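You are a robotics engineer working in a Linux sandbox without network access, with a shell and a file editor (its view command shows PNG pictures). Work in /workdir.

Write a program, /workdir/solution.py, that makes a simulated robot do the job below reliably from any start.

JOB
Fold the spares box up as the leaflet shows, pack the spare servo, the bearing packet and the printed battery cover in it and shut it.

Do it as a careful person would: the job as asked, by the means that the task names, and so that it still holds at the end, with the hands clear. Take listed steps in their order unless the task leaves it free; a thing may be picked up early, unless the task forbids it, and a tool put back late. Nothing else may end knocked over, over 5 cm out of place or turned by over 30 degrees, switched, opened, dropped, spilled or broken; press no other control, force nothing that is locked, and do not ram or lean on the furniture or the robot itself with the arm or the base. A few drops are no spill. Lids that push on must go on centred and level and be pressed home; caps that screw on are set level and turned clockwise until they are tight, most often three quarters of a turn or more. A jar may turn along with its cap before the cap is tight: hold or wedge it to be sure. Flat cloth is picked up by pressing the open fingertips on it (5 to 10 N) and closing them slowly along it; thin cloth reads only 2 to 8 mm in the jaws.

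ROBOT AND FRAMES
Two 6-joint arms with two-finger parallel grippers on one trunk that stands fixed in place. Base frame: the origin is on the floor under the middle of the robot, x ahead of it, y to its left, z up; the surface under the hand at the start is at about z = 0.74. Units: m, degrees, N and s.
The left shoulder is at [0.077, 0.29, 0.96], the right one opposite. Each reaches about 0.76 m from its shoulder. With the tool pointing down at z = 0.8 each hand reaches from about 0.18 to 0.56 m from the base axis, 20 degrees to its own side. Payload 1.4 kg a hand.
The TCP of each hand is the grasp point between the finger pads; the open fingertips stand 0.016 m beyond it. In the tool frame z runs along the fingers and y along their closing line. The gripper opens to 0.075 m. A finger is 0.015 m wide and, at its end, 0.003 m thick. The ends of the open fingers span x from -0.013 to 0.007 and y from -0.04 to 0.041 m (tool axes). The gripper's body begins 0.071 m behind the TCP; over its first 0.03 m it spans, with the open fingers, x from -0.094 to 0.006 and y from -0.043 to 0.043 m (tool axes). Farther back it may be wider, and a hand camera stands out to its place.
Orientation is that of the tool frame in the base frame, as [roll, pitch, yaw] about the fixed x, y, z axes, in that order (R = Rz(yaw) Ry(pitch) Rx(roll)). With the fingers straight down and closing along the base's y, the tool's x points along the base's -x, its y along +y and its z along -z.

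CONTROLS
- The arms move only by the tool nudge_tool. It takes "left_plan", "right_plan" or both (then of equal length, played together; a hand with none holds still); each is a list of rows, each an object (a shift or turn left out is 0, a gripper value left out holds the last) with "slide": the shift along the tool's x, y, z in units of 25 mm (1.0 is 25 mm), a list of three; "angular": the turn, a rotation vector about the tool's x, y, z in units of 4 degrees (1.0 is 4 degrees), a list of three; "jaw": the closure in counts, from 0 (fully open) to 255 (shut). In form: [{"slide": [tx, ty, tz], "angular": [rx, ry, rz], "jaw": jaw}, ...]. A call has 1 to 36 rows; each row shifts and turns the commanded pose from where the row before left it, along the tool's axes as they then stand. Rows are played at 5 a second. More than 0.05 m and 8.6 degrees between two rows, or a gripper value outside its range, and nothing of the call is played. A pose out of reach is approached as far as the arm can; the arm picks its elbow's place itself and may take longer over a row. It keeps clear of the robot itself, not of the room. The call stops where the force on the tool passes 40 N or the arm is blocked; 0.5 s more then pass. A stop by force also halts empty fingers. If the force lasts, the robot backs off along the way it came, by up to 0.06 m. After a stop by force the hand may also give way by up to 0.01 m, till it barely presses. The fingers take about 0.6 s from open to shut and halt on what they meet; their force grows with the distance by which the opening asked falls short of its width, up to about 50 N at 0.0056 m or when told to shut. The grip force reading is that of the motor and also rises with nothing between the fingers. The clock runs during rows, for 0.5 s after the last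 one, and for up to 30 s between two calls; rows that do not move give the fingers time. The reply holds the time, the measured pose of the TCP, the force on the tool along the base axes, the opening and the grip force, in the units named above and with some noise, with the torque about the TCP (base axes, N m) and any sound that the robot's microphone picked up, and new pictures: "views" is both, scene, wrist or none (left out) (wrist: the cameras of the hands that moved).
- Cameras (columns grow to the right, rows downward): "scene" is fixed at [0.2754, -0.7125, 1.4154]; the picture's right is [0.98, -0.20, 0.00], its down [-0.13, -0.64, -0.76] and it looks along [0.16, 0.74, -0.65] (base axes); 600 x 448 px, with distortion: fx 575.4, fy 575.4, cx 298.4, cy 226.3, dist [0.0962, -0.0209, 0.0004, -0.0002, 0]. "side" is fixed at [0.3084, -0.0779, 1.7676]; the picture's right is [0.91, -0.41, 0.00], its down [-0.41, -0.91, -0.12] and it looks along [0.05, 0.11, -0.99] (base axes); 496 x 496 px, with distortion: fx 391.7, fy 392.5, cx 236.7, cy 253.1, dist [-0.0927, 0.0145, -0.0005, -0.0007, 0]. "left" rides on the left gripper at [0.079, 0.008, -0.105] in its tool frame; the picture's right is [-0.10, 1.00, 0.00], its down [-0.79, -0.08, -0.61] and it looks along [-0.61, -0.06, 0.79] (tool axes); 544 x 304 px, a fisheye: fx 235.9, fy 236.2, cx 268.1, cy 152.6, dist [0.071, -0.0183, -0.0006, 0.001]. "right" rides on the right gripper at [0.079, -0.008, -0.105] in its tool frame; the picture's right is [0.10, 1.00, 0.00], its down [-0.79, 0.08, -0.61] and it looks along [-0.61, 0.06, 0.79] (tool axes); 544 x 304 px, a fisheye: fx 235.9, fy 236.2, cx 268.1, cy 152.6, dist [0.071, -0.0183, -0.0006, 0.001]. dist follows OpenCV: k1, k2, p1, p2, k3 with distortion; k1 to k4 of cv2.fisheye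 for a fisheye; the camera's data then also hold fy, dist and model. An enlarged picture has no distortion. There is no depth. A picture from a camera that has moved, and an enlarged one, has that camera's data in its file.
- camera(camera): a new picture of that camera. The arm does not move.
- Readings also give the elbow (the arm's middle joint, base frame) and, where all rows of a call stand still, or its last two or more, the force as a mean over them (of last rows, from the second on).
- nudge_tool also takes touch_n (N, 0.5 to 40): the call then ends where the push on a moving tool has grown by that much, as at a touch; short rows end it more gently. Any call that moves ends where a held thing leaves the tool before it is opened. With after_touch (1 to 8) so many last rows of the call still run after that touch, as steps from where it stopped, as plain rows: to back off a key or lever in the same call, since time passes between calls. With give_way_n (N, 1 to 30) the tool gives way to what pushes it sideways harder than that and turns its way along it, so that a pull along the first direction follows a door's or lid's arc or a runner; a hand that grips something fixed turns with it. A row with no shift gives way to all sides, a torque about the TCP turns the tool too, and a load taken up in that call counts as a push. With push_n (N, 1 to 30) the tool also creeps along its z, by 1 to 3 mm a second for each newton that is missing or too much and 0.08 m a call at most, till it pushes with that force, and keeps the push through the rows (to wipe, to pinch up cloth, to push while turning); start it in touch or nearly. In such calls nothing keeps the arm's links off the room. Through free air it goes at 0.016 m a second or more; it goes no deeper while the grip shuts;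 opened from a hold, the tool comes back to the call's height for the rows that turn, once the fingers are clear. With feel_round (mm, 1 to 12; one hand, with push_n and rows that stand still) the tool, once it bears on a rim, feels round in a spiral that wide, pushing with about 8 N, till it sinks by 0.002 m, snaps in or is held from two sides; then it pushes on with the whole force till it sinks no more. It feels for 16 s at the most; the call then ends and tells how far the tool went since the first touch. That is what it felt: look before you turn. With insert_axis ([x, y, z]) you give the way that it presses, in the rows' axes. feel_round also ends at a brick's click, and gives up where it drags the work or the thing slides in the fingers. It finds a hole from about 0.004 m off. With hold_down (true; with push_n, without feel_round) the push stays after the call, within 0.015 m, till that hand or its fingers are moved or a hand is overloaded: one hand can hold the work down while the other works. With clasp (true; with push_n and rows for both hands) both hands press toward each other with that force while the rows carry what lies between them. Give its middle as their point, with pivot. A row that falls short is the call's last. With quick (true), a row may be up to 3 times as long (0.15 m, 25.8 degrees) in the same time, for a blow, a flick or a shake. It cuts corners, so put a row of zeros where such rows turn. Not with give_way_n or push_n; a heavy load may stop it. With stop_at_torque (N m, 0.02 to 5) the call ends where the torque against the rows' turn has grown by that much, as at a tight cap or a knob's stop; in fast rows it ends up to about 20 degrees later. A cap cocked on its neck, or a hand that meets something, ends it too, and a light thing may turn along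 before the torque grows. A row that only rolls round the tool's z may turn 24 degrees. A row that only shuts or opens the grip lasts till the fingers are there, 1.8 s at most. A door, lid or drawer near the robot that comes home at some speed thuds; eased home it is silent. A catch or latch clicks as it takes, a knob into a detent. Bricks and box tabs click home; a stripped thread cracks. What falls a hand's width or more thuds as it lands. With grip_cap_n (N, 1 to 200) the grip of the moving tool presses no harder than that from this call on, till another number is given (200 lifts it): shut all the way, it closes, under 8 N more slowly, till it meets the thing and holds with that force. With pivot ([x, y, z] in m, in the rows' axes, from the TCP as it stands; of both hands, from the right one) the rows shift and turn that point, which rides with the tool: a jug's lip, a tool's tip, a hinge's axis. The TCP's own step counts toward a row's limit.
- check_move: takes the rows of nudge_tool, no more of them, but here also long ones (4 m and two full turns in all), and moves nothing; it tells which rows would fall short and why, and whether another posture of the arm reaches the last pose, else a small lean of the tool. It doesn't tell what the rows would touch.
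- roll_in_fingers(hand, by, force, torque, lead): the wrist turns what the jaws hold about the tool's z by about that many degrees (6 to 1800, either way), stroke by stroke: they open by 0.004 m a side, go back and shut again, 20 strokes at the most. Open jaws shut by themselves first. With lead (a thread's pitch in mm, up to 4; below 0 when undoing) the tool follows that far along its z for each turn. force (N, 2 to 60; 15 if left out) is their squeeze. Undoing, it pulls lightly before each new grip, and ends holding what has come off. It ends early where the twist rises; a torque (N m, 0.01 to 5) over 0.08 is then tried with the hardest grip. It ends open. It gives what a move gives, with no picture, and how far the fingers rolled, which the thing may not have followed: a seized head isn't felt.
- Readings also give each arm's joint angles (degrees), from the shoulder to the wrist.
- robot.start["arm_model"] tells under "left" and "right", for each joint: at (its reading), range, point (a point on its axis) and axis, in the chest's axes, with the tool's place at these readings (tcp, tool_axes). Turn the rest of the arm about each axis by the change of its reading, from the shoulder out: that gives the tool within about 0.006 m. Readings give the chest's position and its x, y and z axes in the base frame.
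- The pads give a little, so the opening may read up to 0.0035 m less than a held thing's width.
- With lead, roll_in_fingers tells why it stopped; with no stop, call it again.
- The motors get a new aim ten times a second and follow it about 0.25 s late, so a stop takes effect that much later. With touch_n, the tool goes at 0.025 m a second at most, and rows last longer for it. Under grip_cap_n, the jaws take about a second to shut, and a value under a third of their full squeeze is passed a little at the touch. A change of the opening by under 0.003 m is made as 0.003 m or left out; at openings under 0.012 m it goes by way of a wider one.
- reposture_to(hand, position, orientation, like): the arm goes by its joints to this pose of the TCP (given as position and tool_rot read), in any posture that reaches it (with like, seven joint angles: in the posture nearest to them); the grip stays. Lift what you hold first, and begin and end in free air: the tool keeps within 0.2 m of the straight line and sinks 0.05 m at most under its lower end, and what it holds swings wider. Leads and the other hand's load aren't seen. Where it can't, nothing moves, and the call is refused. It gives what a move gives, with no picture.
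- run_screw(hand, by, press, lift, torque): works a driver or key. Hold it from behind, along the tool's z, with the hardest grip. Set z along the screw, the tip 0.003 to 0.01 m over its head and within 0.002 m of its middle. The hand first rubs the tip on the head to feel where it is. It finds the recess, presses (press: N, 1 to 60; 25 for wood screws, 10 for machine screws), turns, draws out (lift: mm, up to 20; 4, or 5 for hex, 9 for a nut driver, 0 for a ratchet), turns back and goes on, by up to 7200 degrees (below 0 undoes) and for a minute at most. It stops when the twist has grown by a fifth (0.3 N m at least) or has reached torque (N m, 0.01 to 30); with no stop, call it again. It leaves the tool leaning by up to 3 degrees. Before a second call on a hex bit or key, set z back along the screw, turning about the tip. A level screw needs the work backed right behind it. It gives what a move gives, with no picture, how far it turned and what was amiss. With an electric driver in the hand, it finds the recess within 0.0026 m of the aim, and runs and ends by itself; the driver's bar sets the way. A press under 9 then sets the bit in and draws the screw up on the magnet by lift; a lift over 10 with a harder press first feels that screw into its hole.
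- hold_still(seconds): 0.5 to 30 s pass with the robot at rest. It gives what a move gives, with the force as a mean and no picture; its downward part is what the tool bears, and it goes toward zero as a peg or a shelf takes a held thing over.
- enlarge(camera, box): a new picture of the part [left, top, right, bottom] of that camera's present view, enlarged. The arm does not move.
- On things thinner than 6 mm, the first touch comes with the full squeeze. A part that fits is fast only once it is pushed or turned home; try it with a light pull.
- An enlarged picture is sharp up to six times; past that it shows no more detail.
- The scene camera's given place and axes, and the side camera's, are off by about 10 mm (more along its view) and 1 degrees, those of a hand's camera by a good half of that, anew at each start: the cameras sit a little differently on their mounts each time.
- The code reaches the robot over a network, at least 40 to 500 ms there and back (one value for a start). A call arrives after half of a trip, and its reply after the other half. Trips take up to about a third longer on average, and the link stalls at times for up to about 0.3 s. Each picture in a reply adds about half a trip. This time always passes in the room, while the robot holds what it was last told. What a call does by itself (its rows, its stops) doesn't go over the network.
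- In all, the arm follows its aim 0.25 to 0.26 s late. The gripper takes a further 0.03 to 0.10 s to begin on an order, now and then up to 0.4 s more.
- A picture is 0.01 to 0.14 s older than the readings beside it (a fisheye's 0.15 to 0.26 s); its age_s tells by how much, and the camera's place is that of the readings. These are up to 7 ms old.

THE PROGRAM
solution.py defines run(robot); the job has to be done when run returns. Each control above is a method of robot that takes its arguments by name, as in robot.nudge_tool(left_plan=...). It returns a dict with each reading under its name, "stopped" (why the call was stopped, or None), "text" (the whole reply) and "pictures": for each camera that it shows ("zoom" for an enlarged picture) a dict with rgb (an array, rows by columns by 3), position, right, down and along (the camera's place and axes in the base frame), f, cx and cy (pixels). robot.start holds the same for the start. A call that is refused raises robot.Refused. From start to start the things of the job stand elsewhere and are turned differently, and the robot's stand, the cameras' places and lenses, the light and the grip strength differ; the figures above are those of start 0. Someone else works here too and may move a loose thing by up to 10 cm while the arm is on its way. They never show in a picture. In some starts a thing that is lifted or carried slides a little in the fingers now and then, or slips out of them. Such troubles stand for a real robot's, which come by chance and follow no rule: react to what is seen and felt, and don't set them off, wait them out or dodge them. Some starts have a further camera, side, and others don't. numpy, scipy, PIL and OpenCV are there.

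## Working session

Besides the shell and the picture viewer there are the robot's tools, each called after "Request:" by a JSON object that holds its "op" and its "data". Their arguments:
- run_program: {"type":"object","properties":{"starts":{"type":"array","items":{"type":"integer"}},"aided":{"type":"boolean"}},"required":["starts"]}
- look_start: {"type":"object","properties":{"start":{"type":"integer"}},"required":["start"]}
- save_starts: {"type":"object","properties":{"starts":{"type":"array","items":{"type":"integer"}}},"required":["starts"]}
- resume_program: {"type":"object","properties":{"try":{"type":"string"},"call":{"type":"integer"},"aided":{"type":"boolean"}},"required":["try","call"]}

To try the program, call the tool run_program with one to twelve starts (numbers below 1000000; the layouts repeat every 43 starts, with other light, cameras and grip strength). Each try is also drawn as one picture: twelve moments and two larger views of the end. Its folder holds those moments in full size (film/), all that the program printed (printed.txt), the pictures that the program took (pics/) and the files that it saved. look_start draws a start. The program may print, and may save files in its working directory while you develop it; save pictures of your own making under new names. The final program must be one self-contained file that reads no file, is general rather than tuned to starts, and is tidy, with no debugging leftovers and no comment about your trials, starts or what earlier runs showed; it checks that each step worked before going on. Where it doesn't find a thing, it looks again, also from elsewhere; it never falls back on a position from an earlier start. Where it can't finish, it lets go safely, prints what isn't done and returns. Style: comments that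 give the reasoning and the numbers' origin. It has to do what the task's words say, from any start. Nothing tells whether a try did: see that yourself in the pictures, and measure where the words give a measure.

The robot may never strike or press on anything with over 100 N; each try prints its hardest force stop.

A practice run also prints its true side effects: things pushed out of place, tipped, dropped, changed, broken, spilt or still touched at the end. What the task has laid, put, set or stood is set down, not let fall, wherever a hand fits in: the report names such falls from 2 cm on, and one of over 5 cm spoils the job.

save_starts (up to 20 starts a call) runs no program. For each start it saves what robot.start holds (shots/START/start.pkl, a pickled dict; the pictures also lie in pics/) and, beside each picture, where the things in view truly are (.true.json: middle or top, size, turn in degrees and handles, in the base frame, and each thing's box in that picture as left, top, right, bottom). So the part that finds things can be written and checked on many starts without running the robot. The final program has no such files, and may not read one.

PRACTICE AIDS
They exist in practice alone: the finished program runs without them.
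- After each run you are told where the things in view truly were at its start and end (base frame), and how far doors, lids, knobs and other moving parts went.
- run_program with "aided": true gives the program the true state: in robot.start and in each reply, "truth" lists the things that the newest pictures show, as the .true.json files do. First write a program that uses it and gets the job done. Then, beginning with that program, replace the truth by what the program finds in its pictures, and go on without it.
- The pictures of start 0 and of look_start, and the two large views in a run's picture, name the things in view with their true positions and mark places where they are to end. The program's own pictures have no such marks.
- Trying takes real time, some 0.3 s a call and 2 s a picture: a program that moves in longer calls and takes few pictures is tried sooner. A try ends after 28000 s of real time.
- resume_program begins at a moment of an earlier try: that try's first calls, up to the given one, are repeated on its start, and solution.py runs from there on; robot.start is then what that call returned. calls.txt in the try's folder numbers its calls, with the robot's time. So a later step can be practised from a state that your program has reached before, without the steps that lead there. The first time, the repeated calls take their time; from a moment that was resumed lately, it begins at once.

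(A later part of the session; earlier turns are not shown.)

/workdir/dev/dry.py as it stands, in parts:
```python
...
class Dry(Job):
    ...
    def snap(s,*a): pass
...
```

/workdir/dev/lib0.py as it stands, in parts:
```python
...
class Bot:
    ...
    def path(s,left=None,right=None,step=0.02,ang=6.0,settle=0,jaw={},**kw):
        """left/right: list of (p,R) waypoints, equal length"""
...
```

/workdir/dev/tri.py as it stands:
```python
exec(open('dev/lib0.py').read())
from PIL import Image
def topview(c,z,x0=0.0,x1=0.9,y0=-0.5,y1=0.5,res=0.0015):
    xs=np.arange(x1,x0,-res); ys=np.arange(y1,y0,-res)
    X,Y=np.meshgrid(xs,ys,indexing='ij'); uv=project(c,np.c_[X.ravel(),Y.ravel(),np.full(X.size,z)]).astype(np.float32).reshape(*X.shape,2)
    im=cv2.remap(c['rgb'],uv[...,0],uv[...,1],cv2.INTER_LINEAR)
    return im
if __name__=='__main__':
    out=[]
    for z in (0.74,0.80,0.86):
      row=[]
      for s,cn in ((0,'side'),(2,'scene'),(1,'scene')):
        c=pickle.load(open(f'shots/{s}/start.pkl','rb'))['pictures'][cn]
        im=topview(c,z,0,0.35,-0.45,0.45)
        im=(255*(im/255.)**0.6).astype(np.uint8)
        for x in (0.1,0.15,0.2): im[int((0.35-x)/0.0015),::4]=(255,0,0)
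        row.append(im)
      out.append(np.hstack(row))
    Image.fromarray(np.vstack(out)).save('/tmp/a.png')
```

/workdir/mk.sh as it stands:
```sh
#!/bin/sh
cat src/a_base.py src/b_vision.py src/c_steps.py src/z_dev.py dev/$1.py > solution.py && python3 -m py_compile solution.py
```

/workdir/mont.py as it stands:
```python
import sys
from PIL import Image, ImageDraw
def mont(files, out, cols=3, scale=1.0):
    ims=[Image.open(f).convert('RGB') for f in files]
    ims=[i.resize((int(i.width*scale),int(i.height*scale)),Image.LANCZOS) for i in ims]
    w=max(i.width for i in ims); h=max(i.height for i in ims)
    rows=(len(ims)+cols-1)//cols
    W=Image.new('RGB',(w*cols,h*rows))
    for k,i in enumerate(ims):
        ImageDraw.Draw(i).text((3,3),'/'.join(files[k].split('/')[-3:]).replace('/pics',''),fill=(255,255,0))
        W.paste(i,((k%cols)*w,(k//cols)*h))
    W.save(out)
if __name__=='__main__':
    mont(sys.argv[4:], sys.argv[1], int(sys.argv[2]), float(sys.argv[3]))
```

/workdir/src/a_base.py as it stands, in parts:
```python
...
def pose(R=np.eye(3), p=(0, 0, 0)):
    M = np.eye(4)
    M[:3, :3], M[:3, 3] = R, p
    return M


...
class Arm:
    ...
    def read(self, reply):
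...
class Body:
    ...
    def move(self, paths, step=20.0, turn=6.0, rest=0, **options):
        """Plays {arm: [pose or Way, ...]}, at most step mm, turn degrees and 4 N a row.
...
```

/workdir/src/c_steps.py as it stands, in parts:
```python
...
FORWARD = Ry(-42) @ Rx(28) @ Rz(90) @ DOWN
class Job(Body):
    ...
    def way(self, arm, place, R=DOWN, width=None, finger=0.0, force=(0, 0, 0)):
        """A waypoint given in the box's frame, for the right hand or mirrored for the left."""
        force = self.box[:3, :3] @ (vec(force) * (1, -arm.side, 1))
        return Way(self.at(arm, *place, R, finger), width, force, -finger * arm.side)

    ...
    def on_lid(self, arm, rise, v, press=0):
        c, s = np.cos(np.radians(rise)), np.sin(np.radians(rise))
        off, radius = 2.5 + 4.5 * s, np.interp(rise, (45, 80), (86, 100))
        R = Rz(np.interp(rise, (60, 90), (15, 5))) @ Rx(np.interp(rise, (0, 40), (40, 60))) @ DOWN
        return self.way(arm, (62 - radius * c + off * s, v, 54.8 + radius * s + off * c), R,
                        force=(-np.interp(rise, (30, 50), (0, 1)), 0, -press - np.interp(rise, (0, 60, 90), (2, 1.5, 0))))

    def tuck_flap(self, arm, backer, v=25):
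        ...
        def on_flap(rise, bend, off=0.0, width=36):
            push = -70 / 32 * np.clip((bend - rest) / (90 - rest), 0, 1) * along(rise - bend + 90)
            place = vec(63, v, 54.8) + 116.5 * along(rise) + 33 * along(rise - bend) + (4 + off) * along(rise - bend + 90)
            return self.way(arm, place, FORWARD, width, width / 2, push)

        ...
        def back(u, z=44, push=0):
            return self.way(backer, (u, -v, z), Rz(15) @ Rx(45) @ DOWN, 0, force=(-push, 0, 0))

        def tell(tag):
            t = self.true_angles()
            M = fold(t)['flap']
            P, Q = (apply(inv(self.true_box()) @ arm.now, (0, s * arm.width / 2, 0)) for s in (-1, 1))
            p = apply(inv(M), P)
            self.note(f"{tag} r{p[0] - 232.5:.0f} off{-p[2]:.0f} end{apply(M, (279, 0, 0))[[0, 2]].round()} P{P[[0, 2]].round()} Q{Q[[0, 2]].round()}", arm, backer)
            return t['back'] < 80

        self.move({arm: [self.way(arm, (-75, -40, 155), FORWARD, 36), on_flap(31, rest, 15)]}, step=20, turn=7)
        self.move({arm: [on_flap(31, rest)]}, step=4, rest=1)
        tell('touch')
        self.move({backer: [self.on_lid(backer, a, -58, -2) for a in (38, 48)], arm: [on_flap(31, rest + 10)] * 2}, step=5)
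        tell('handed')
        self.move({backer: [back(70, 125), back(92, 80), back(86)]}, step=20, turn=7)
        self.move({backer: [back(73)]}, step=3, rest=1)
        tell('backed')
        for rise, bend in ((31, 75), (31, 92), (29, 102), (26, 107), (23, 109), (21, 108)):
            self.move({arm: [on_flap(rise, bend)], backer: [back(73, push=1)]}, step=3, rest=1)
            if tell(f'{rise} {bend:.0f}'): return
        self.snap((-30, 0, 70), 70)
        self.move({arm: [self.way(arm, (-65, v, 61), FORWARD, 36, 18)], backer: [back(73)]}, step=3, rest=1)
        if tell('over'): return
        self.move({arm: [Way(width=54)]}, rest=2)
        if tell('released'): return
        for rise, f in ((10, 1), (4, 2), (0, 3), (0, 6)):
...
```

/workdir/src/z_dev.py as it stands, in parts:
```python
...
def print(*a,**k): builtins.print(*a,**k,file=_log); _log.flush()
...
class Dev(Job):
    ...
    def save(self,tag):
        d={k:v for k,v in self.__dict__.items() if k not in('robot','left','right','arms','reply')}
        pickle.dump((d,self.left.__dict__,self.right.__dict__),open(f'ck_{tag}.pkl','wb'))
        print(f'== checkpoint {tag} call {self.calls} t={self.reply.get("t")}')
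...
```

```bash
cd /workdir; ./lg 230 | cut -d'|' -f1,2; d=$(ls -d runs/* | tail -1); python3 mont.py /tmp/a.png 2 0.8 $d/pics/*zoom.png
```

```text
# runs/059_start6
272 resumed bk?=30 Lw?=93 fl?=45 | dbox[0 0 0]
274 held bk=30 Lw?=93 fl?=45 | dbox[0 0 0.5] 
275 aside [-0.5 53.2 78.4 15.4 34.9 33.5] bk=30 Lw?=93 fl=45 | dbox[ 1 0 0] 
276 entry [ 3.5 66.4 67.1 9.3 37.1 38.9] bk=30 Lw?=93 fl=45 | dbox[ 1 0 0] 
277 chain bk=76 Lw=93 lid=5 fl=45 | dbox[2 2 1.4] z1 t1 
278 over bk=90 Lw=93 lid=57 fl=45 | dbox[0.1 4 1.1] 
280 down bk=90 Lw=93 lid=60 fl=45 | dbox[-1 3 1.1] 
== checkpoint swung call 280 t=701.2
282 touch r30 off6 end[-85 98] P[-71 109] Q[-44 132] bk=90 Lw=93 lid=60 fl=46 | dbox[0 0 0] 
283 handed r30 off5 end[-83 90] P[-70 102] Q[-44 126] bk=90 Lw=93 lid=61 fl=54 | dbox[0 0 0] 
285 backed r30 off5 end[-83 90] P[-70 102] Q[-44 125] bk=90 Lw=93 lid=61 fl=55 | dbox[0 0 0] 
286 31 75 r29 off3 end[-75 75] P[-65 90] Q[-39 113] bk=90 Lw=93 lid=62 fl=73 | dbox[0 0 0] 
287 31 92 r27 off2 end[-65 64] P[-58 83] Q[-31 106] bk=90 Lw=93 lid=65 fl=88 | dbox[0 1 0] 
288 29 102 r26 off1 end[-58 58] P[-53 78] Q[-27 101] bk=90 Lw=93 lid=66 fl=97 | dbox[0 1 0] 
289 26 107 r27 off0 end[-51 54] P[-49 73] Q[-23 97] bk=89 Lw=93 lid=68 fl=106 | dbox[0 1 0] 
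290 23 109 r26 off0 end[-50 48] P[-49 68] Q[-23 92] bk=89 Lw=93 lid=71 fl=107 | dbox[0 1 0] 
291 21 108 r26 off0 end[-49 44] P[-49 65] Q[-23 89] bk=89 Lw=93 lid=73 fl=108 | dbox[0 1 0] 
293 over r24 off4 end[-56 40] P[-57 63] Q[-32 87] bk=90 Lw=93 lid=75 fl=99 | dbox[-2 0 -0.8] 
294 released r36 off4 end[-56 51] P[-57 62] Q[-18 100] bk=86 Lw=93 lid=73 fl=96 | dbox[-6 -1.9 -1.9] 
295 press 10 r49 off-4 end[-57 62] P[-55 59] Q[-17 97] bk=86 Lw=93 lid=69 fl=93 | dbox[-4.1 -3.9 -0.8] 
296 press 4 r50 off-4 end[-56 62] P[-53 57] Q[-17 97] bk=86 Lw=93 lid=68 fl=95 | dbox[-3.1 -6 -0.8] 
297 press 0 r51 off-5 end[-55 62] P[-52 56] Q[-16 96] bk=86 Lw=93 lid=68 fl=96 | dbox[-2.1 -7 0 ] 
298 press 0 r52 off-5 end[-55 62] P[-52 55] Q[-17 95] bk=86 Lw=93 lid=68 fl=96 | dbox[-2.1 -7 0 ] 
300 lift 3 r49 off-7 end[-57 63] P[-51 58] Q[-15 98] bk=86 Lw=93 lid=68 fl=94 | dbox[-2.1 -7 0 ] 
301 lift 10 r44 off-26 end[-69 79] P[-49 62] Q[-11 102] bk=87 Lw=93 lid=64 fl=75 | dbox[-6.1 -6.9 -1.1] 
 NOTE 302 stopped in row 10 (left hand): the held thing left the tool; the commanded pose is now the measured one []
302 lift 35 r34 off-37 end[-67 109] P[-41 80] Q[ -1 117] bk=84 Lw=93 lid=58 fl=62 | dbox[-9.1 -3.9 -2.6] 
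305 parked bk?=54 in?=87 Lw=93 lid?=40 fl?=61 | dbox[-9.1 -3.9 -2.9]
307 end bk?=54 in?=87 Lw=93 lid?=40 fl?=61 | dbox[-9.1 -3.9 -2.9]
== checkpoint shut call 307 t=None
```

View /tmp/a.png

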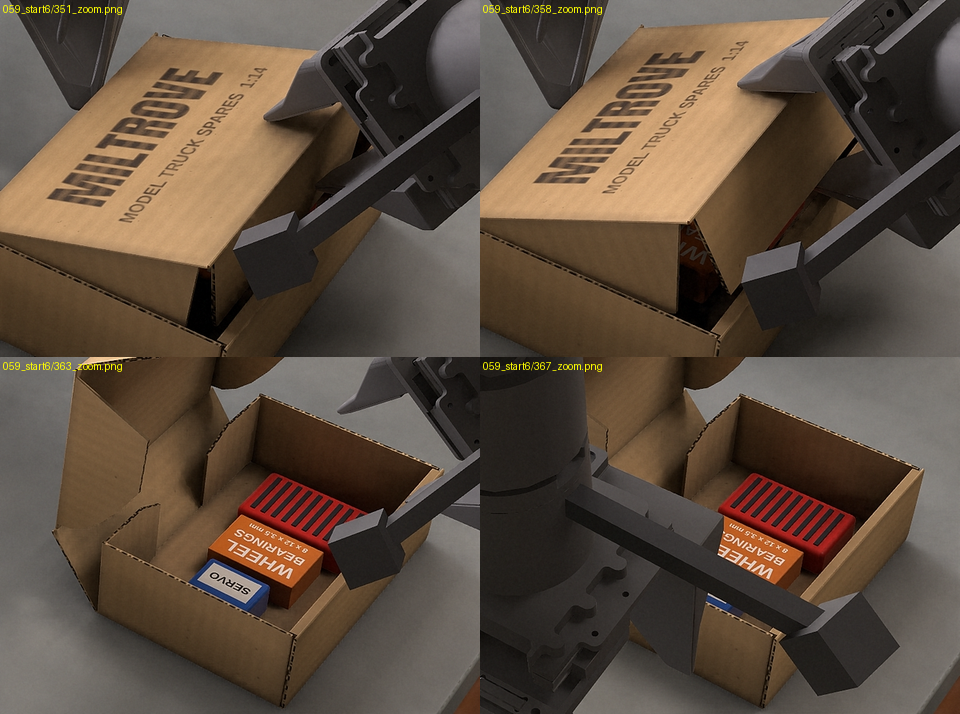

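```bash
cd /workdir
python3 - <<'E'
s=open('/workdir/src/c_steps.py').read()
i=s.index("        for rise, bend in ((31, 75), (31, 92)")
s=s[:i]+'''        for rise, bend, width in ((31, 75, 36), (31, 92, 36), (30, 103, 36), (27, 108, 34), (23, 108, 27)):
            self.move({arm: [on_flap(rise, bend, width=width)], backer: [back(73, push=1)]}, step=3, rest=1)
            if tell(f'{rise} {bend:.0f}'): return
        self.move({backer: [back(82), back(80, 80), self.on_lid(backer, 36, -58, -2)]}, step=15)
        if tell('came'): return
        self.move({backer: [self.on_lid(backer, 17, -58)]}, step=4, rest=1)
        if tell('on lid'): return
        self.snap((-30, 0, 70), 70)
        self.move({arm: [arm.aim @ pose(p=(0, 0, -25)), self.way(arm, (-85, -30, 130), FORWARD)]}, step=10)
        if tell('released'): return
        for rise, f in ((10, 0), (4, 1), (0, 3), (0, 6)):
            self.move({backer: [self.on_lid(backer, rise, -58, f)]}, step=3, rest=1)
            tell(f'press {rise}')
        self.snap((-30, 0, 70), 70)
        for rise in (3, 10, 30):
            self.move({backer: [self.on_lid(backer, rise, -58, -2)]}, step=5, rest=1)
            tell(f'lift {rise}')
'''
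open('/workdir/src/c_steps.py','w').write(s)
E
./mk.sh x15
```

```text
(no output)
```

Request:
{"op": "resume_program", "data": {"try": "054_start6", "call": 268, "aided": true}}

```text
start 6: the program ran to its end; ended at 777 s after 38 calls; force stops 0; side effects: none; picture: runs/060_start6/film.png
truly, at the start (base frame, m): spares box middle [0.373, 0.037, 0.741], turned -91.0 degrees; spare servo middle [0.334, 0.242, 0.75], turned -49.0 degrees; spares box inside top [0.374, 0.037, 0.742], turned -91.0 degrees; bearing packet middle [0.511, 0.222, 0.749], turned 95.0 degrees; printed battery cover middle [0.392, -0.167, 0.749], turned 151.0 degrees; spares box right front ear middle [0.281, -0.074, 0.741], turned to -0.0 degrees (shut 90.0, open 0.0); spares box left side middle [0.375, 0.15, 0.741], turned to -0.0 degrees (shut 90.0, open 0.0); spares box left front ear middle [0.286, 0.152, 0.741], turned to -0.0 degrees (shut 90.0, open 0.0); spares box right side middle [0.37, -0.076, 0.741], turned to -0.0 degrees (shut 90.0, open 0.0); spares box front wall middle [0.284, 0.039, 0.741], turned to -0.0 degrees (shut 90.0, open 0.0); spares box wall top middle [0.254, 0.04, 0.741], turned to -0.0 degrees (shut 90.0, open 0.0); spares box inner wall middle [0.225, 0.04, 0.741], turned to -0.0 degrees (shut 90.0, open 0.0); spares box left back ear middle [0.464, 0.148, 0.741], turned to 0.0 degrees (shut 90.0, open 0.0); white tray middle [0.465, 0.405, 0.758], turned -90.0 degrees; spares box right back ear middle [0.459, -0.077, 0.741], turned to 0.0 degrees (shut 90.0, open 0.0); orange plug middle [0.345, -0.262, 0.746], turned -90.0 degrees
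truly, at the end (base frame, m): spares box middle [0.393, 0.011, 0.741], turned -91.0 degrees; spare servo middle [0.396, 0.058, 0.752], turned -1.0 degrees; spares box inside top [0.394, 0.011, 0.742], turned -91.0 degrees; bearing packet middle [0.393, 0.011, 0.751], turned -1.0 degrees; printed battery cover middle [0.39, -0.034, 0.751], turned 89.0 degrees; orange plug middle [0.345, -0.262, 0.746], turned -90.0 degrees; yellow plug middle [0.3, -0.382, 0.746], turned -90.0 degrees; red plug middle [0.435, -0.262, 0.746], turned -90.0 degrees; blue plug middle [0.39, -0.382, 0.746], turned -90.0 degrees; spares box left side middle [0.394, 0.096, 0.768], turned to 91.0 degrees (shut 90.0, open 0.0); spares box left lid wing middle [0.398, 0.092, 0.772], turned to 93.1 degrees (shut 90.0, open 0.0); spares box left front ear middle [0.334, 0.068, 0.767], turned to 89.6 degrees (shut 90.0, open 0.0); spares box right side middle [0.391, -0.075, 0.768], turned to 89.6 degrees (shut 90.0, open 0.0); spares box right lid wing middle [0.394, -0.07, 0.772], turned to 93.9 degrees (shut 90.0, open 0.0); white tray middle [0.465, 0.405, 0.758], turned -90.0 degrees; spares box wall top middle [0.333, 0.012, 0.795], turned to 89.8 degrees (shut 90.0, open 0.0)
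truly, parts that move: spares box right front ear turns from 90 (shut) to 0 (open) degrees: -0 at the start, -0 to -0 on the way, -0 at the end; spares box left side turns from 90 (shut) to 0 (open) degrees: -0 at the start, -0 to 91.1 on the way, 91 at the end; spares box left front ear turns from 90 (shut) to 0 (open) degrees: -0 at the start, -0 to 89.6 on the way, 89.6 at the end; spares box right side turns from 90 (shut) to 0 (open) degrees: -0 at the start, -0 to 89.6 on the way, 89.6 at the end; spares box front wall turns from 90 (shut) to 0 (open) degrees: -0 at the start, -0 to 89.5 on the way, 89.5 at the end; spares box wall top turns from 90 (shut) to 0 (open) degrees: -0 at the start, -0 to 89.8 on the way, 89.8 at the end; spares box inner wall turns from 90 (shut) to 0 (open) degrees: -0 at the start, -0 to -0 on the way, -0 at the end; spares box left back ear turns from 90 (shut) to 0 (open) degrees: 0 at the start, 0 to 90 on the way, 90 at the end
```

```bash
cd /workdir; ./lg 230 | cut -d'|' -f1,2; d=$(ls -d runs/* | tail -1); python3 mont.py /tmp/a.png 2 0.8 $d/pics/*zoom.png
```

```text
# runs/060_start6
272 resumed bk?=30 Lw?=93 fl?=45 | dbox[0 0 0]
274 held bk=30 Lw?=93 fl?=45 | dbox[0 0 0] 
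275 aside [-0.6 52.7 79.5 14.6 35 34 ] bk=30 Lw?=93 fl=45 | dbox[0 0 0] 
276 entry [ 3.3 65.4 69.6 7.3 37.4 39.9] bk=30 Lw?=93 fl=45 | dbox[0 0 0] 
277 chain bk=76 Lw=93 lid=5 fl=45 | dbox[1 3 1.9] z2 t1 
278 over bk=90 Lw=93 lid=57 fl=45 | dbox[-1 2 0.8] 
280 down bk=90 Lw=93 lid=61 fl=45 | dbox[-1 2 0.8] 
== checkpoint swung call 280 t=701.9
282 touch r30 off5 end[-85 98] P[-71 108] Q[-44 132] bk=90 Lw=93 lid=61 fl=46 | dbox[0 0 0] 
283 handed r29 off5 end[-83 90] P[-70 102] Q[-43 126] bk=90 Lw=93 lid=62 fl=54 | dbox[0 0 0] 
285 backed r30 off4 end[-83 90] P[-70 101] Q[-43 125] bk=90 Lw=93 lid=61 fl=55 | dbox[0 0 0] 
286 31 75 r29 off3 end[-76 76] P[-65 91] Q[-38 115] bk=90 Lw=93 lid=62 fl=72 | dbox[0 0 0] 
287 31 92 r27 off2 end[-66 64] P[-58 82] Q[-31 106] bk=89 Lw=93 lid=65 fl=87 | dbox[ 0 1 -0.8] 
288 30 103 r28 off0 end[-54 62] P[-50 80] Q[-23 104] bk=89 Lw=93 lid=65 fl=101 | dbox[ 0 2 -0.8] 
289 27 108 r26 off0 end[-47 57] P[-46 78] Q[-21 100] bk=88 Lw=93 lid=67 fl=110 | dbox[ 0 2 -0.8] 
290 23 108 r19 off1 end[-40 45] P[-45 72] Q[-26 90] bk=88 Lw=93 lid=73 fl=118 | dbox[ 0 2 -0.8] 
291 came r19 off0 end[-40 45] P[-45 72] Q[-26 90] bk=88 Lw=93 lid=73 fl=118 | dbox[ 0 2 -0.8] 
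292 on lid r17 off1 end[-42 42] P[-46 71] Q[-28 89] bk=87 Lw=93 lid=77 fl=113 | dbox[ 1 2 -1.1] 
294 released r-24 off55 end[-56 42] P[-98 121] Q[-79 138] bk=87 Lw=93 lid=77 fl=96 | dbox[ 3 3 -2.1] 
295 press 10 r-49 off48 end[-55 23] P[-98 121] Q[-79 138] bk=88 Lw=93 lid=85 fl=94 | dbox[ 3 3 -2.1] 
296 press 4 r-62 off47 end[-55 10] P[-98 121] Q[-79 138] bk=88 Lw=93 lid=91 fl=88 | dbox[ 3 3 -2.1] 
297 press 0 r-71 off47 end[-55 2] P[-98 121] Q[-79 138] bk=88 Lw=93 lid=95 fl=85 | dbox[ 3 3 -2.1] 
298 press 0 r-71 off47 end[-55 2] P[-98 121] Q[-79 138] bk=88 Lw=93 lid=95 fl=85 | dbox[ 3 3 -2.1] 
300 lift 3 r-70 off48 end[-55 3] P[-98 121] Q[-79 138] bk=88 Lw=93 lid=95 fl=85 | dbox[ 3 3 -2.1] 
301 lift 10 r-69 off48 end[-55 3] P[-98 121] Q[-79 138] bk=88 Lw=93 lid=95 fl=85 | dbox[ 3 3 -2.1] 
302 lift 30 r-69 off48 end[-55 3] P[-98 120] Q[-79 138] bk=88 Lw=93 lid=95 fl=85 | dbox[ 3 3 -2.1] 
304 parked bk?=88 Lw=93 lid?=95 fl?=85 | dbox[ 3 3 -2.1]
306 end bk?=88 Lw=93 lid?=95 fl?=85 | dbox[ 3 3 -2.1]
== checkpoint shut call 306 t=None
```

View /tmp/a.png

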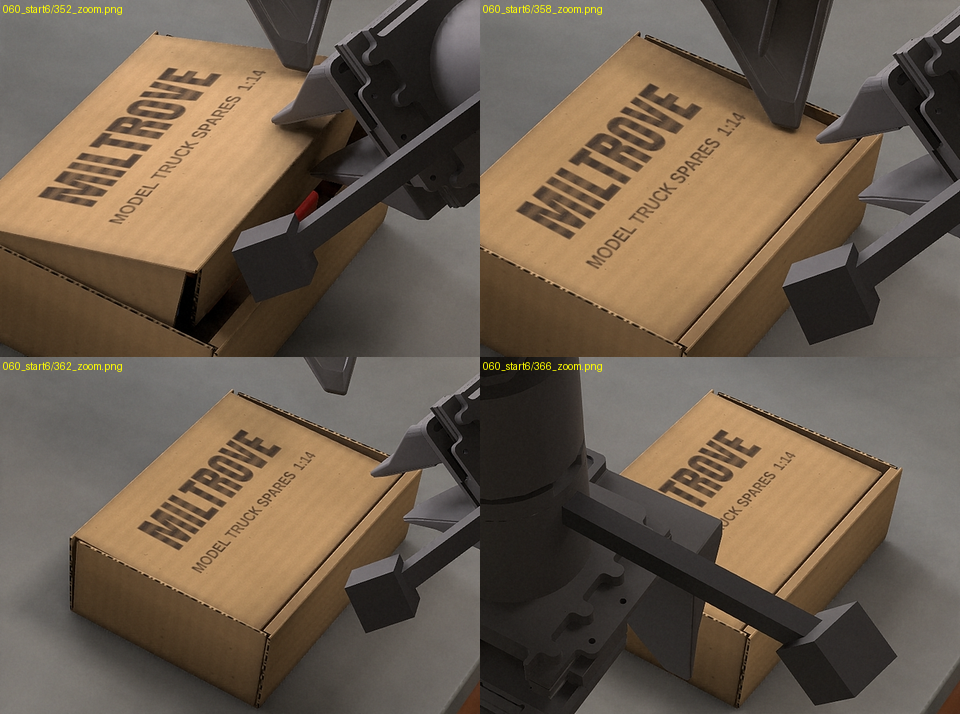

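```bash
cd /workdir
python3 - <<'E'
s=open('/workdir/src/c_steps.py').read()
s=s.replace("(27, 108, 34), (23, 108, 27))","(27, 106, 34), (23, 101, 28))").replace("((10, 0), (4, 1), (0, 3), (0, 6))","((10, 0), (4, 1), (2, 1))")
open('/workdir/src/c_steps.py','w').write(s)
E
cat dev/lay.py; python3 dev/lay.py 0 1 2 3 4 5 6 7 8 9 10 11; cat dev/x7.py dev/x8.py; ls dev
```

```text
import sys
exec(open('dev/tri.py').read().split("if __name__")[0].replace("exec(open('dev/lib0.py').read())","exec(open('dev/lib0.py').read().split('import builtins')[0])"))
ims=[]
for s in map(int,sys.argv[1:]):
    c=pickle.load(open(f'shots/{s}/start.pkl','rb'))['pictures']['side']
    im=topview(c,0.74,0.1,0.9,-0.55,0.55,0.0025)
    im=(255*(im/255.)**0.7).astype(np.uint8).copy()
    for x in (0.2,0.4,0.6,0.8): im[int((0.9-x)/0.0025),::6]=(255,0,0)
    for y in (-0.4,-0.2,0,0.2,0.4): im[::6,int((0.55-y)/0.0025)]=(255,0,0)
    cv2.putText(im,str(s),(5,20),0,0.7,(255,255,0),2)
    ims.append(im)
Image.fromarray(np.vstack([np.hstack(ims[i:i+4]) for i in range(0,len(ims),4)])).save('/tmp/a.png')
def experiment(robot):
    j=begin(robot,'/workdir/runs/035_start6/ck_tipped.pkl'); L,R=j.arms
    j.cheat(); j.grip_wall(L)
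    j.cheat(); j.roll_front(R)
    j.park(R); j.let_go(L); j.park(L); j.snap(); j.note('end'); j.save('front')
def experiment(robot):
    j=begin(robot,'/workdir/runs/021_start6/ck_drag.pkl'); L,R=j.arms
    j.cheat(); j.hold(L); j.cheat(); j.fold_up(R,0,86,54,120,168,extra=7); j.park(R); j.unhold(L); j.park(L)
    j.cheat(); j.hold(R); j.cheat(); j.fold_up(L,0,86,54,120,161,extra=5); j.park(L); j.unhold(R); j.park(R); j.save('sides')
    for arm in (L,R):
        o=j.other(arm); j.cheat(); j.hold(o,-88,width=30,force=22)
        j.cheat(); j.turn_ear(arm,1,j.angles[arm.name+' back ear'],120,out=30)
        j.cheat(); j.pinch_ear(arm,1)
        j.park(arm); j.unhold(o); j.park(o)
    j.save('back')
    for arm in (R,L):
        o=j.other(arm); j.cheat(); j.hold(o,112,width=30,force=22)
        j.cheat(); j.turn_ear(arm,-1,j.angles[arm.name+' front ear'],60)
        j.cheat(); j.turn_ear(arm,-1,55,167,Rz(180)@DOWN,42)
        j.park(arm); j.unhold(o); j.park(o)
    j.snap(); j.note('end'); j.save('ears')
cal1.py
cal2.py
cal3.py
dry.py
e1.py
e10.py
e11.py
e12.py
e13.py
e14.py
e15.py
e2.py
e3.py
e4.py
e5.py
e6.py
e7.py
e8.py
e9.py
geo1.py
k1.py
k2.py
k3.py
k4.py
lag1.py
lay.py
lib0.py
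stiff.py
tcal.py
tips1.py
tri.py
v0.py
x1.py
x10.py
x11.py
x12.py
x13.py
x14.py
x15.py
x2.py
x3.py
x4.py
x5.py
x6.py
x7.py
x8.py
x9.py
```

View /tmp/a.png

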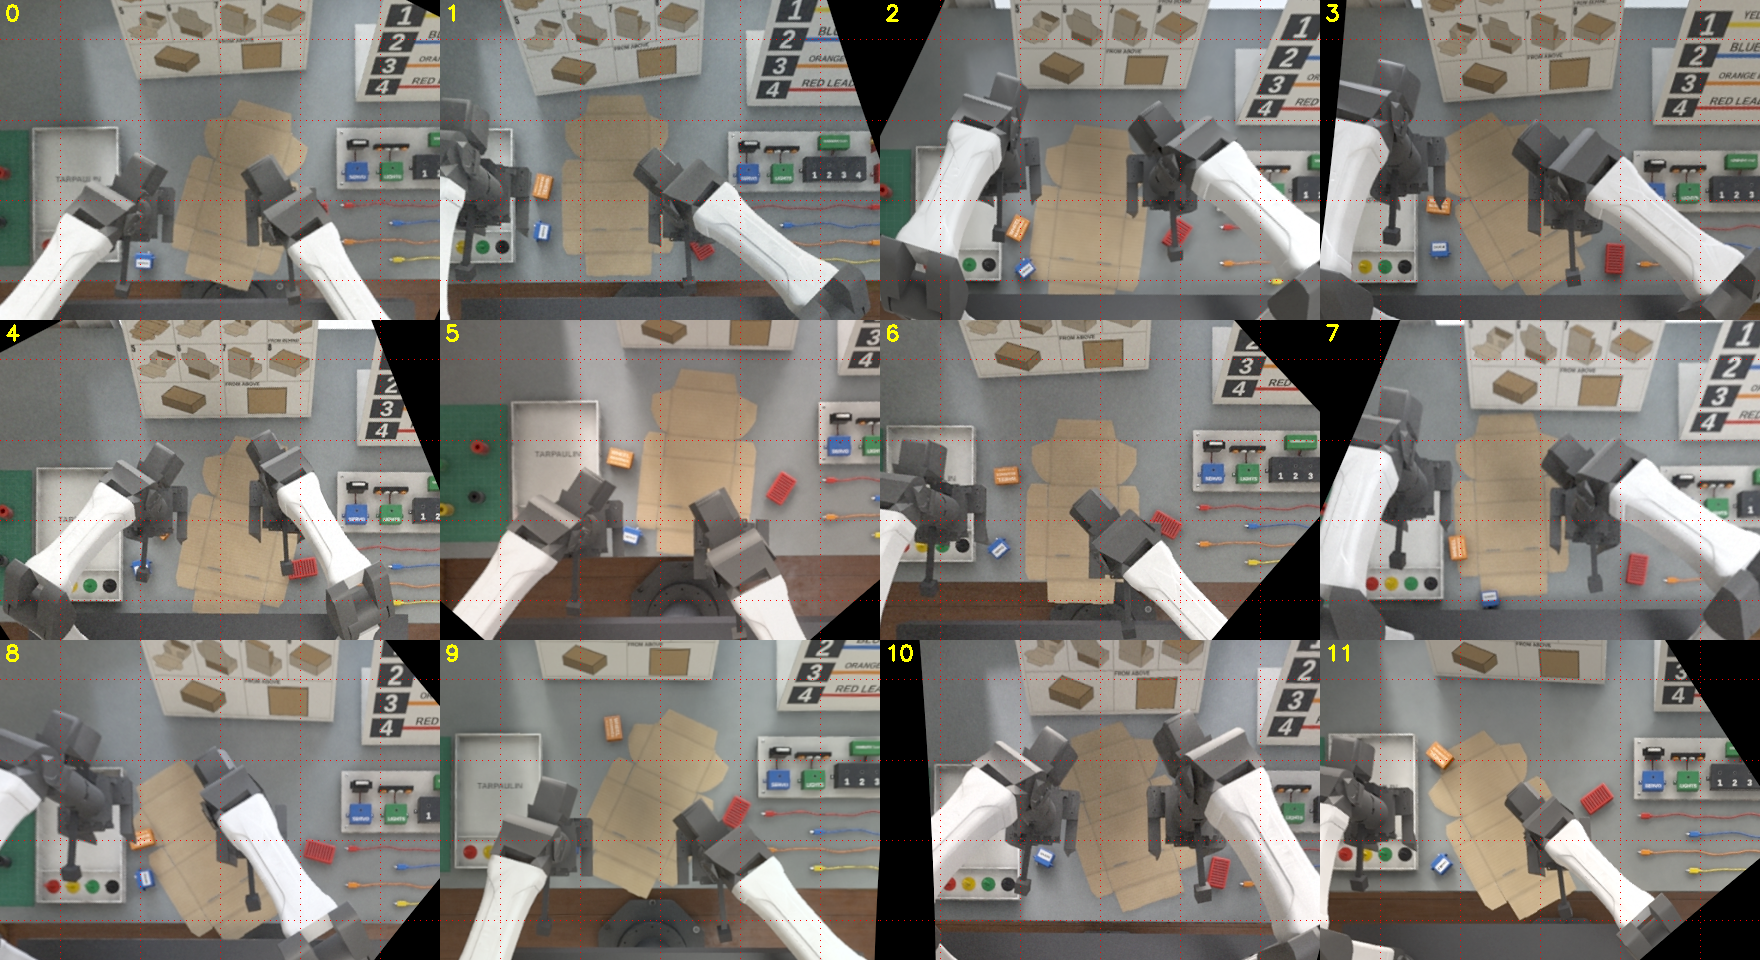

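```bash
cd /workdir; python3 mont.py /tmp/b.png 4 0.65 $(for s in 0 1 2 3 4 5 6 7 8 9 10 11; do echo shots/$s/pics/000_scene.png; done); python3 - <<'E'
import pickle,json,numpy as np
for s in range(20):
    d=pickle.load(open(f'/workdir/shots/{s}/start.pkl','rb'))
    th={}
    import glob
    for f in glob.glob(f'/workdir/shots/{s}/pics/*.true.json'):
        for t in json.load(open(f))['things']: th[t['name']]=t
    g=lambda n:(np.round(np.array(th[n]['centre'])*1e3).astype(int).tolist(),th[n]['yaw'],th[n]['tilt']) if n in th else None
    print(s,'side' in d['pictures'],np.round(d['pictures']['scene']['position'],2),g('spares box')[0][:2],g('spares box')[1]+90,g('spare servo'),g('bearing packet'),g('printed battery cover'))
E
```

```text
0 True [ 0.28 -0.71  1.42] [364, -33] -16.0 ([254, 191, 750], -93.0, 0) ([397, 179, 749], -88.0, 0) ([354, -241, 749], -85.0, 0)
1 True [0.19 0.79 1.34] [391, 93] 0.0 ([327, 283, 750], -10.0, 0) ([438, 278, 749], 166.0, 0) ([293, -112, 749], -59.0, 0)
2 True [ 0.82 -0.02  1.6 ] [308, 34] -7.0 ([231, 191, 752], -51.0, 3) ([330, 208, 749], -26.0, 0) ([316, -186, 749], -123.0, 0)
3 True [0.16 0.7  1.42] [349, 38] 29.0 ([279, 243, 750], 92.0, 0) ([390, 245, 749], -96.0, 0) ([258, -188, 749], 87.0, 0)
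4 True [0.06 0.65 1.31] [331, -39] -12.0 ([287, 201, 750], -77.0, 0) ([386, 155, 749], -130.0, 0) ([284, -198, 750], -170.0, 2)
5 True [ 0.01 -0.82  1.75] [477, -84] -6.0 ([356, 74, 750], -107.0, 0) ([542, 99, 749], -104.0, 0) ([466, -293, 749], -123.0, 0)
6 True [0.1  0.65 1.38] [373, 37] -1.0 ([334, 242, 750], -49.0, 0) ([511, 222, 749], 95.0, 0) ([392, -167, 749], 151.0, 0)
7 True [0.24 0.63 1.47] [383, 81] 3.0 ([199, 134, 751], 96.0, 5) ([326, 212, 751], 7.0, 0) ([272, -228, 749], -99.0, 0)
8 True [0.21 0.56 1.5 ] [336, 21] 32.0 ([307, 200, 750], 13.0, 0) ([406, 205, 751], 106.0, 0) ([376, -231, 749], -15.0, 0)
9 True [0.96 0.46 1.48] [466, 41] -25.0 ([406, 229, 751], -3.0, 3) ([695, 123, 749], -173.0, 0) ([487, -180, 749], 62.0, 0)
10 True [-0.2  -0.93  1.48] [414, -74] 19.0 ([353, 140, 750], 65.0, 0) ([482, 156, 749], -93.0, 0) ([322, -289, 749], -101.0, 0)
11 True [ 0.32 -0.6   1.46] [369, 61] 29.0 ([316, 241, 750], -44.0, 0) ([580, 241, 751], 49.0, 0) ([475, -143, 749], -144.0, 0)
12 True [0.76 0.51 1.39] [367, 16] 17.0 ([380, 191, 750], 155.0, 0) ([488, 203, 750], -39.0, 3) ([426, -181, 749], 80.0, 0)
13 True [0.16 0.94 1.54] [373, -63] -32.0 ([270, 148, 750], 41.0, 0) ([512, 93, 749], -178.0, 0) ([311, -278, 749], 148.0, 0)
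14 True [ 0.01 -0.94  1.59] [328, 16] -21.0 ([269, 178, 752], 143.0, 0) ([571, 186, 749], -152.0, 0) ([270, -217, 749], 29.0, 0)
15 True [-0.02 -1.    1.48] [380, -7] -23.0 ([264, 201, 750], 165.0, 0) ([407, 200, 749], 156.0, 0) ([300, -211, 749], -62.0, 0)
16 True [0.32 0.75 1.39] [360, 77] 6.0 ([261, 242, 750], 43.0, 0) ([441, 235, 751], -147.0, 3) ([469, -127, 749], 129.0, 0)
17 True [0.09 0.94 1.51] [362, 11] -28.0 ([540, 193, 750], 170.0, 0) ([460, 192, 749], -119.0, 0) ([383, -212, 749], -94.0, 0)
18 True [0.09 0.79 1.73] [339, 16] -18.0 ([302, 189, 751], 158.0, 3) ([502, 186, 749], -54.0, 0) ([325, -230, 749], -123.0, 0)
19 True [ 0.07 -0.66  1.47] [408, -87] 24.0 ([241, 122, 750], 26.0, 0) ([507, 135, 749], 111.0, 0) ([393, -267, 750], 41.0, 2)
```

View /tmp/b.png

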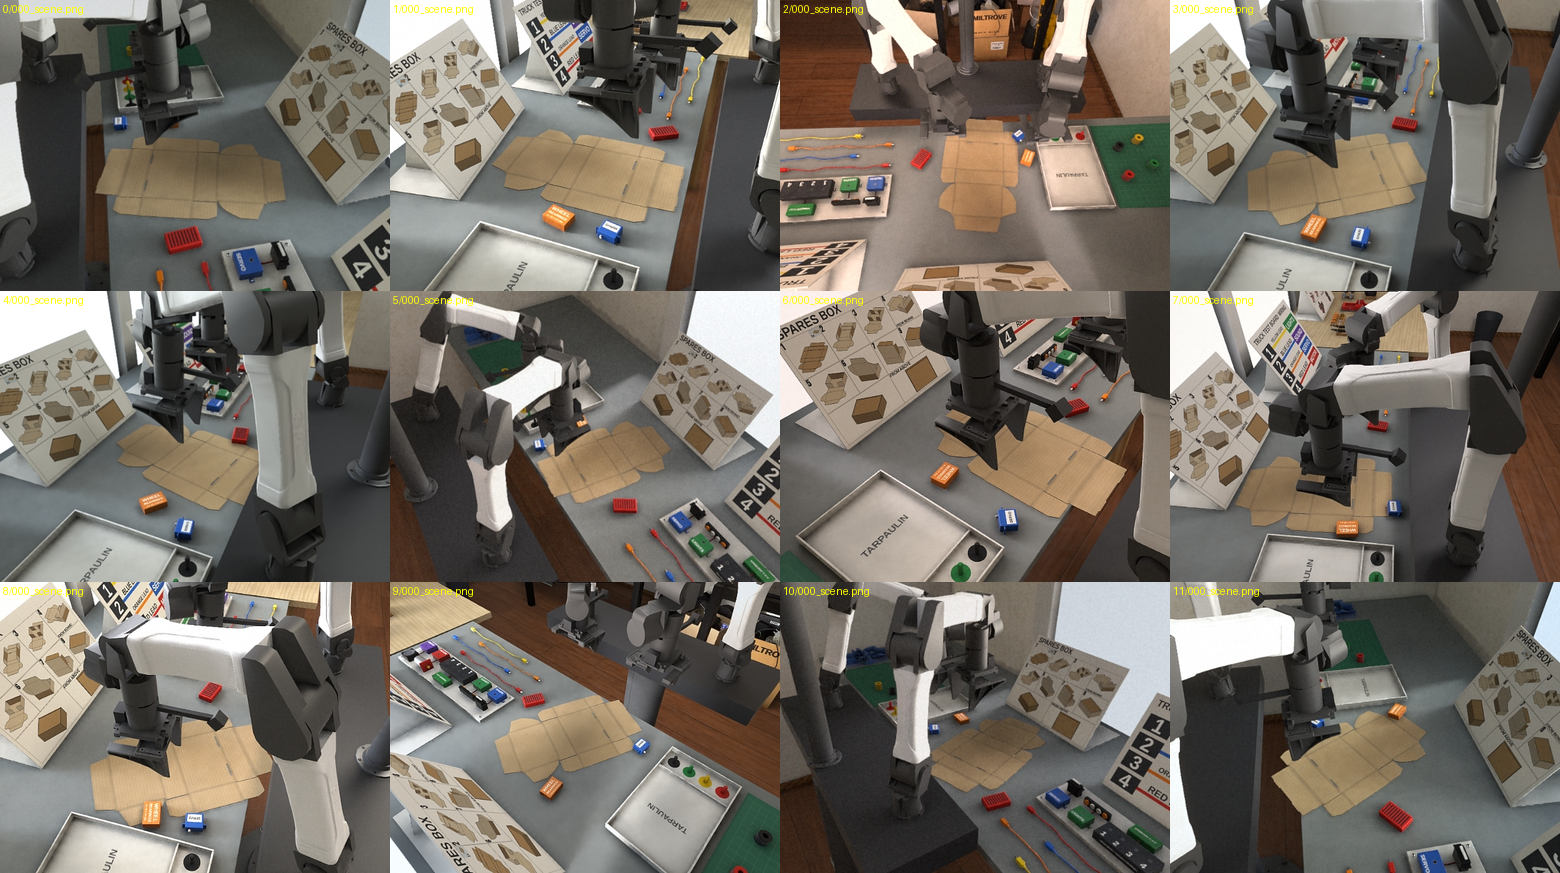

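```bash
cd /workdir; cat dev/x1.py dev/x2.py | head -30; ls runs/021_start6/pics | grep png | tr '\n' ' '; python3 mont.py /tmp/a.png 3 0.9 $(ls runs/021_start6/pics/*_right.png | head -7) shots/9/pics/000_left.png shots/5/pics/000_right.png
```

```text
def experiment(robot):
    j=begin(robot,'/workdir/runs/020_start6/ck_cal.pkl')
    j.drag(on_table(365,5,0)); j.note('dragged'); print(j.box[:3,3],yaw_of(j.box)); j.park(*j.arms); j.save('drag')
    for arm in (j.right,j.left):
        j.cheat(); j.pry(arm,0,86,54,20); j.rise(arm); j.park(arm)
    j.save('pry')
def trial(j,arm,tilt=-0.5,pitch=0,depth=-17,cap=8,w=56,rock=10,rate=4,out=8,wait=6,flat=True,u=0,dz=0):
    nm=arm.name+' side'; ang=lambda: j.true_angles()[nm]
    j.cheat(); edge=-140; R0=Ry(pitch)@DOWN; R=Rx(tilt)@R0
    if flat and abs(ang())>0.15:
        j.move({arm:[(j.at(arm,u,-132,12,R0,OUTER),OPEN)]}); j.move({arm:[j.at(arm,u,-132,-4,R0,OUTER)]},step=5); j.move({arm:[j.at(arm,u,-132,10,R0,OUTER)]}); j.cheat()
    a0=ang()
    j.move({arm:[(j.at(arm,u,edge-out,12,R,OUTER),OPEN)]})
    j.move({arm:[j.at(arm,u,edge-out,-3,R,OUTER)]},step=3); j.move({arm:[j.at(arm,u,edge-out,depth,R,OUTER)]},step=8)
    j.move({arm:[(j.at(arm,u,edge-out+2,depth,R,OUTER),w)]},rest=wait,grip_cap_n=cap); a1=ang(); g1,w1=arm.grip,arm.width; F=arm.force[2]
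    j.move({arm:[about(apply(j.box,(u,-arm.side*(edge-out+2+37.5+w1/2),depth)),rot(j.box[:3,0]*rock*arm.side))@pose(p=(0,0,dz))@arm.aim]},turn=rate); a2=ang(); g2=arm.grip
    j.move({arm:[(None,OPEN)]},rest=2)
    j.move({arm:[j.at(arm,u,edge-out,12,R,OUTER)]},grip_cap_n=200)
    return f'a0 {a0:.1f} F{F:.0f} sq {a1:.1f} g{g1:.0f} w{w1:.0f} -> {a2:.1f} g{g2:.0f} res {ang():.1f}'
def experiment(robot):
    j=begin(robot,'/workdir/runs/021_start6/ck_drag.pkl')
    for arm in j.arms:
        j.cheat(); j.move({arm:[j.at(arm,0,-110,60)]}); j.picture(arm)
        for k in [dict(depth=d,cap=c,tilt=t,w=w) for d,c,t,w in ((-30,12,0,56),(-30,12,1.5,56),(-30,12,-1.5,56),(-30,25,0,50),(-40,12,0,56),(-40,12,1.5,56),(-40,12,-1.5,56),(-40,25,0,50),(-40,6,0,56),(-50,15,0.5,54),(-35,15,0.5,54))]:
            print(arm.name,list(k.values()),trial(j,arm,**k))
        print(arm.name,trial(j,arm,depth=-35,cap=15,tilt=0.5,w=54,rock=24))
        j.rise(arm); j.park(arm)
    j.save('pry')
033_left.png ls: cannot access 'runs/021_start6/pics/*_right.png': No such file or directory
```

View /tmp/a.png

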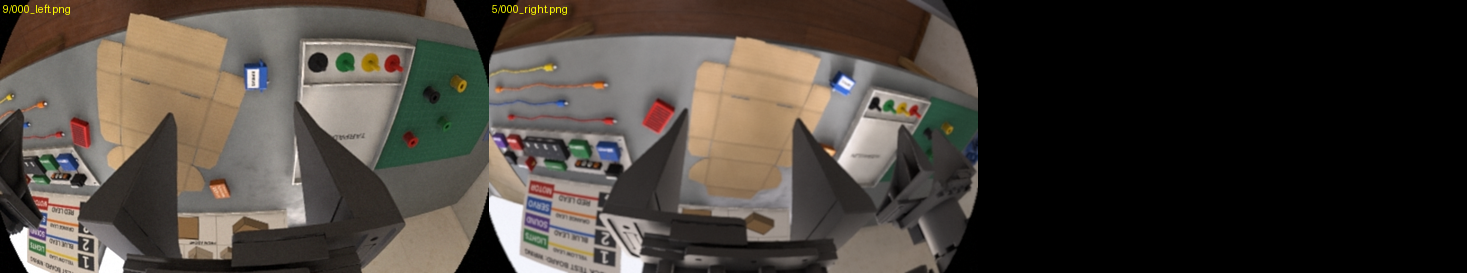

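```bash
cd /workdir; cat > /tmp/c1.py <<'E'
import pickle,json,numpy as np,cv2,os
from PIL import Image
tiles={n:[] for n in ('spare servo','bearing packet','printed battery cover')}
for s in range(20):
    d=pickle.load(open(f'/workdir/shots/{s}/start.pkl','rb'))
    for n in tiles:
        best=None
        for cam in ('left','right'):
            f=f'/workdir/shots/{s}/pics/000_{cam}.true.json'
            if not os.path.exists(f): continue
            for t in json.load(open(f))['things']:
                if t['name']==n:
                    k=[k for k in t if 'box' in k][0]; b=t[k]; a=(b[2]-b[0])*(b[3]-b[1])
                    if best is None or a>best[0]: best=(a,cam,b)
        if best:
            _,cam,b=best; im=np.pad(d['pictures'][cam]['rgb'],((40,40),(40,40),(0,0))); u,v=int((b[0]+b[2])/2)+40,int((b[1]+b[3])/2)+40
            tiles[n].append(cv2.resize(im[v-28:v+28,u-28:u+28],None,fx=2.5,fy=2.5,interpolation=cv2.INTER_CUBIC))
        else: tiles[n].append(np.zeros((140,140,3),np.uint8))
Image.fromarray(np.vstack([np.hstack(t[i:i+10]) for t in tiles.values() for i in (0,10)])).save('/tmp/a.png')
E
python3 /tmp/c1.py; python3 mont.py /tmp/b.png 2 1.3 runs/043_start6/pics/{277_right,290_left,302_left,289_left}.png
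```

```text
Traceback (most recent call last):
  File "/tmp/c1.py", line 13, in <module>
    k=[k for k in t if 'box' in k][0]; b=t[k]; a=(b[2]-b[0])*(b[3]-b[1])
      ~~~~~~~~~~~~~~~~~~~~~~~~~~~~^^^
IndexError: list index out of range
```

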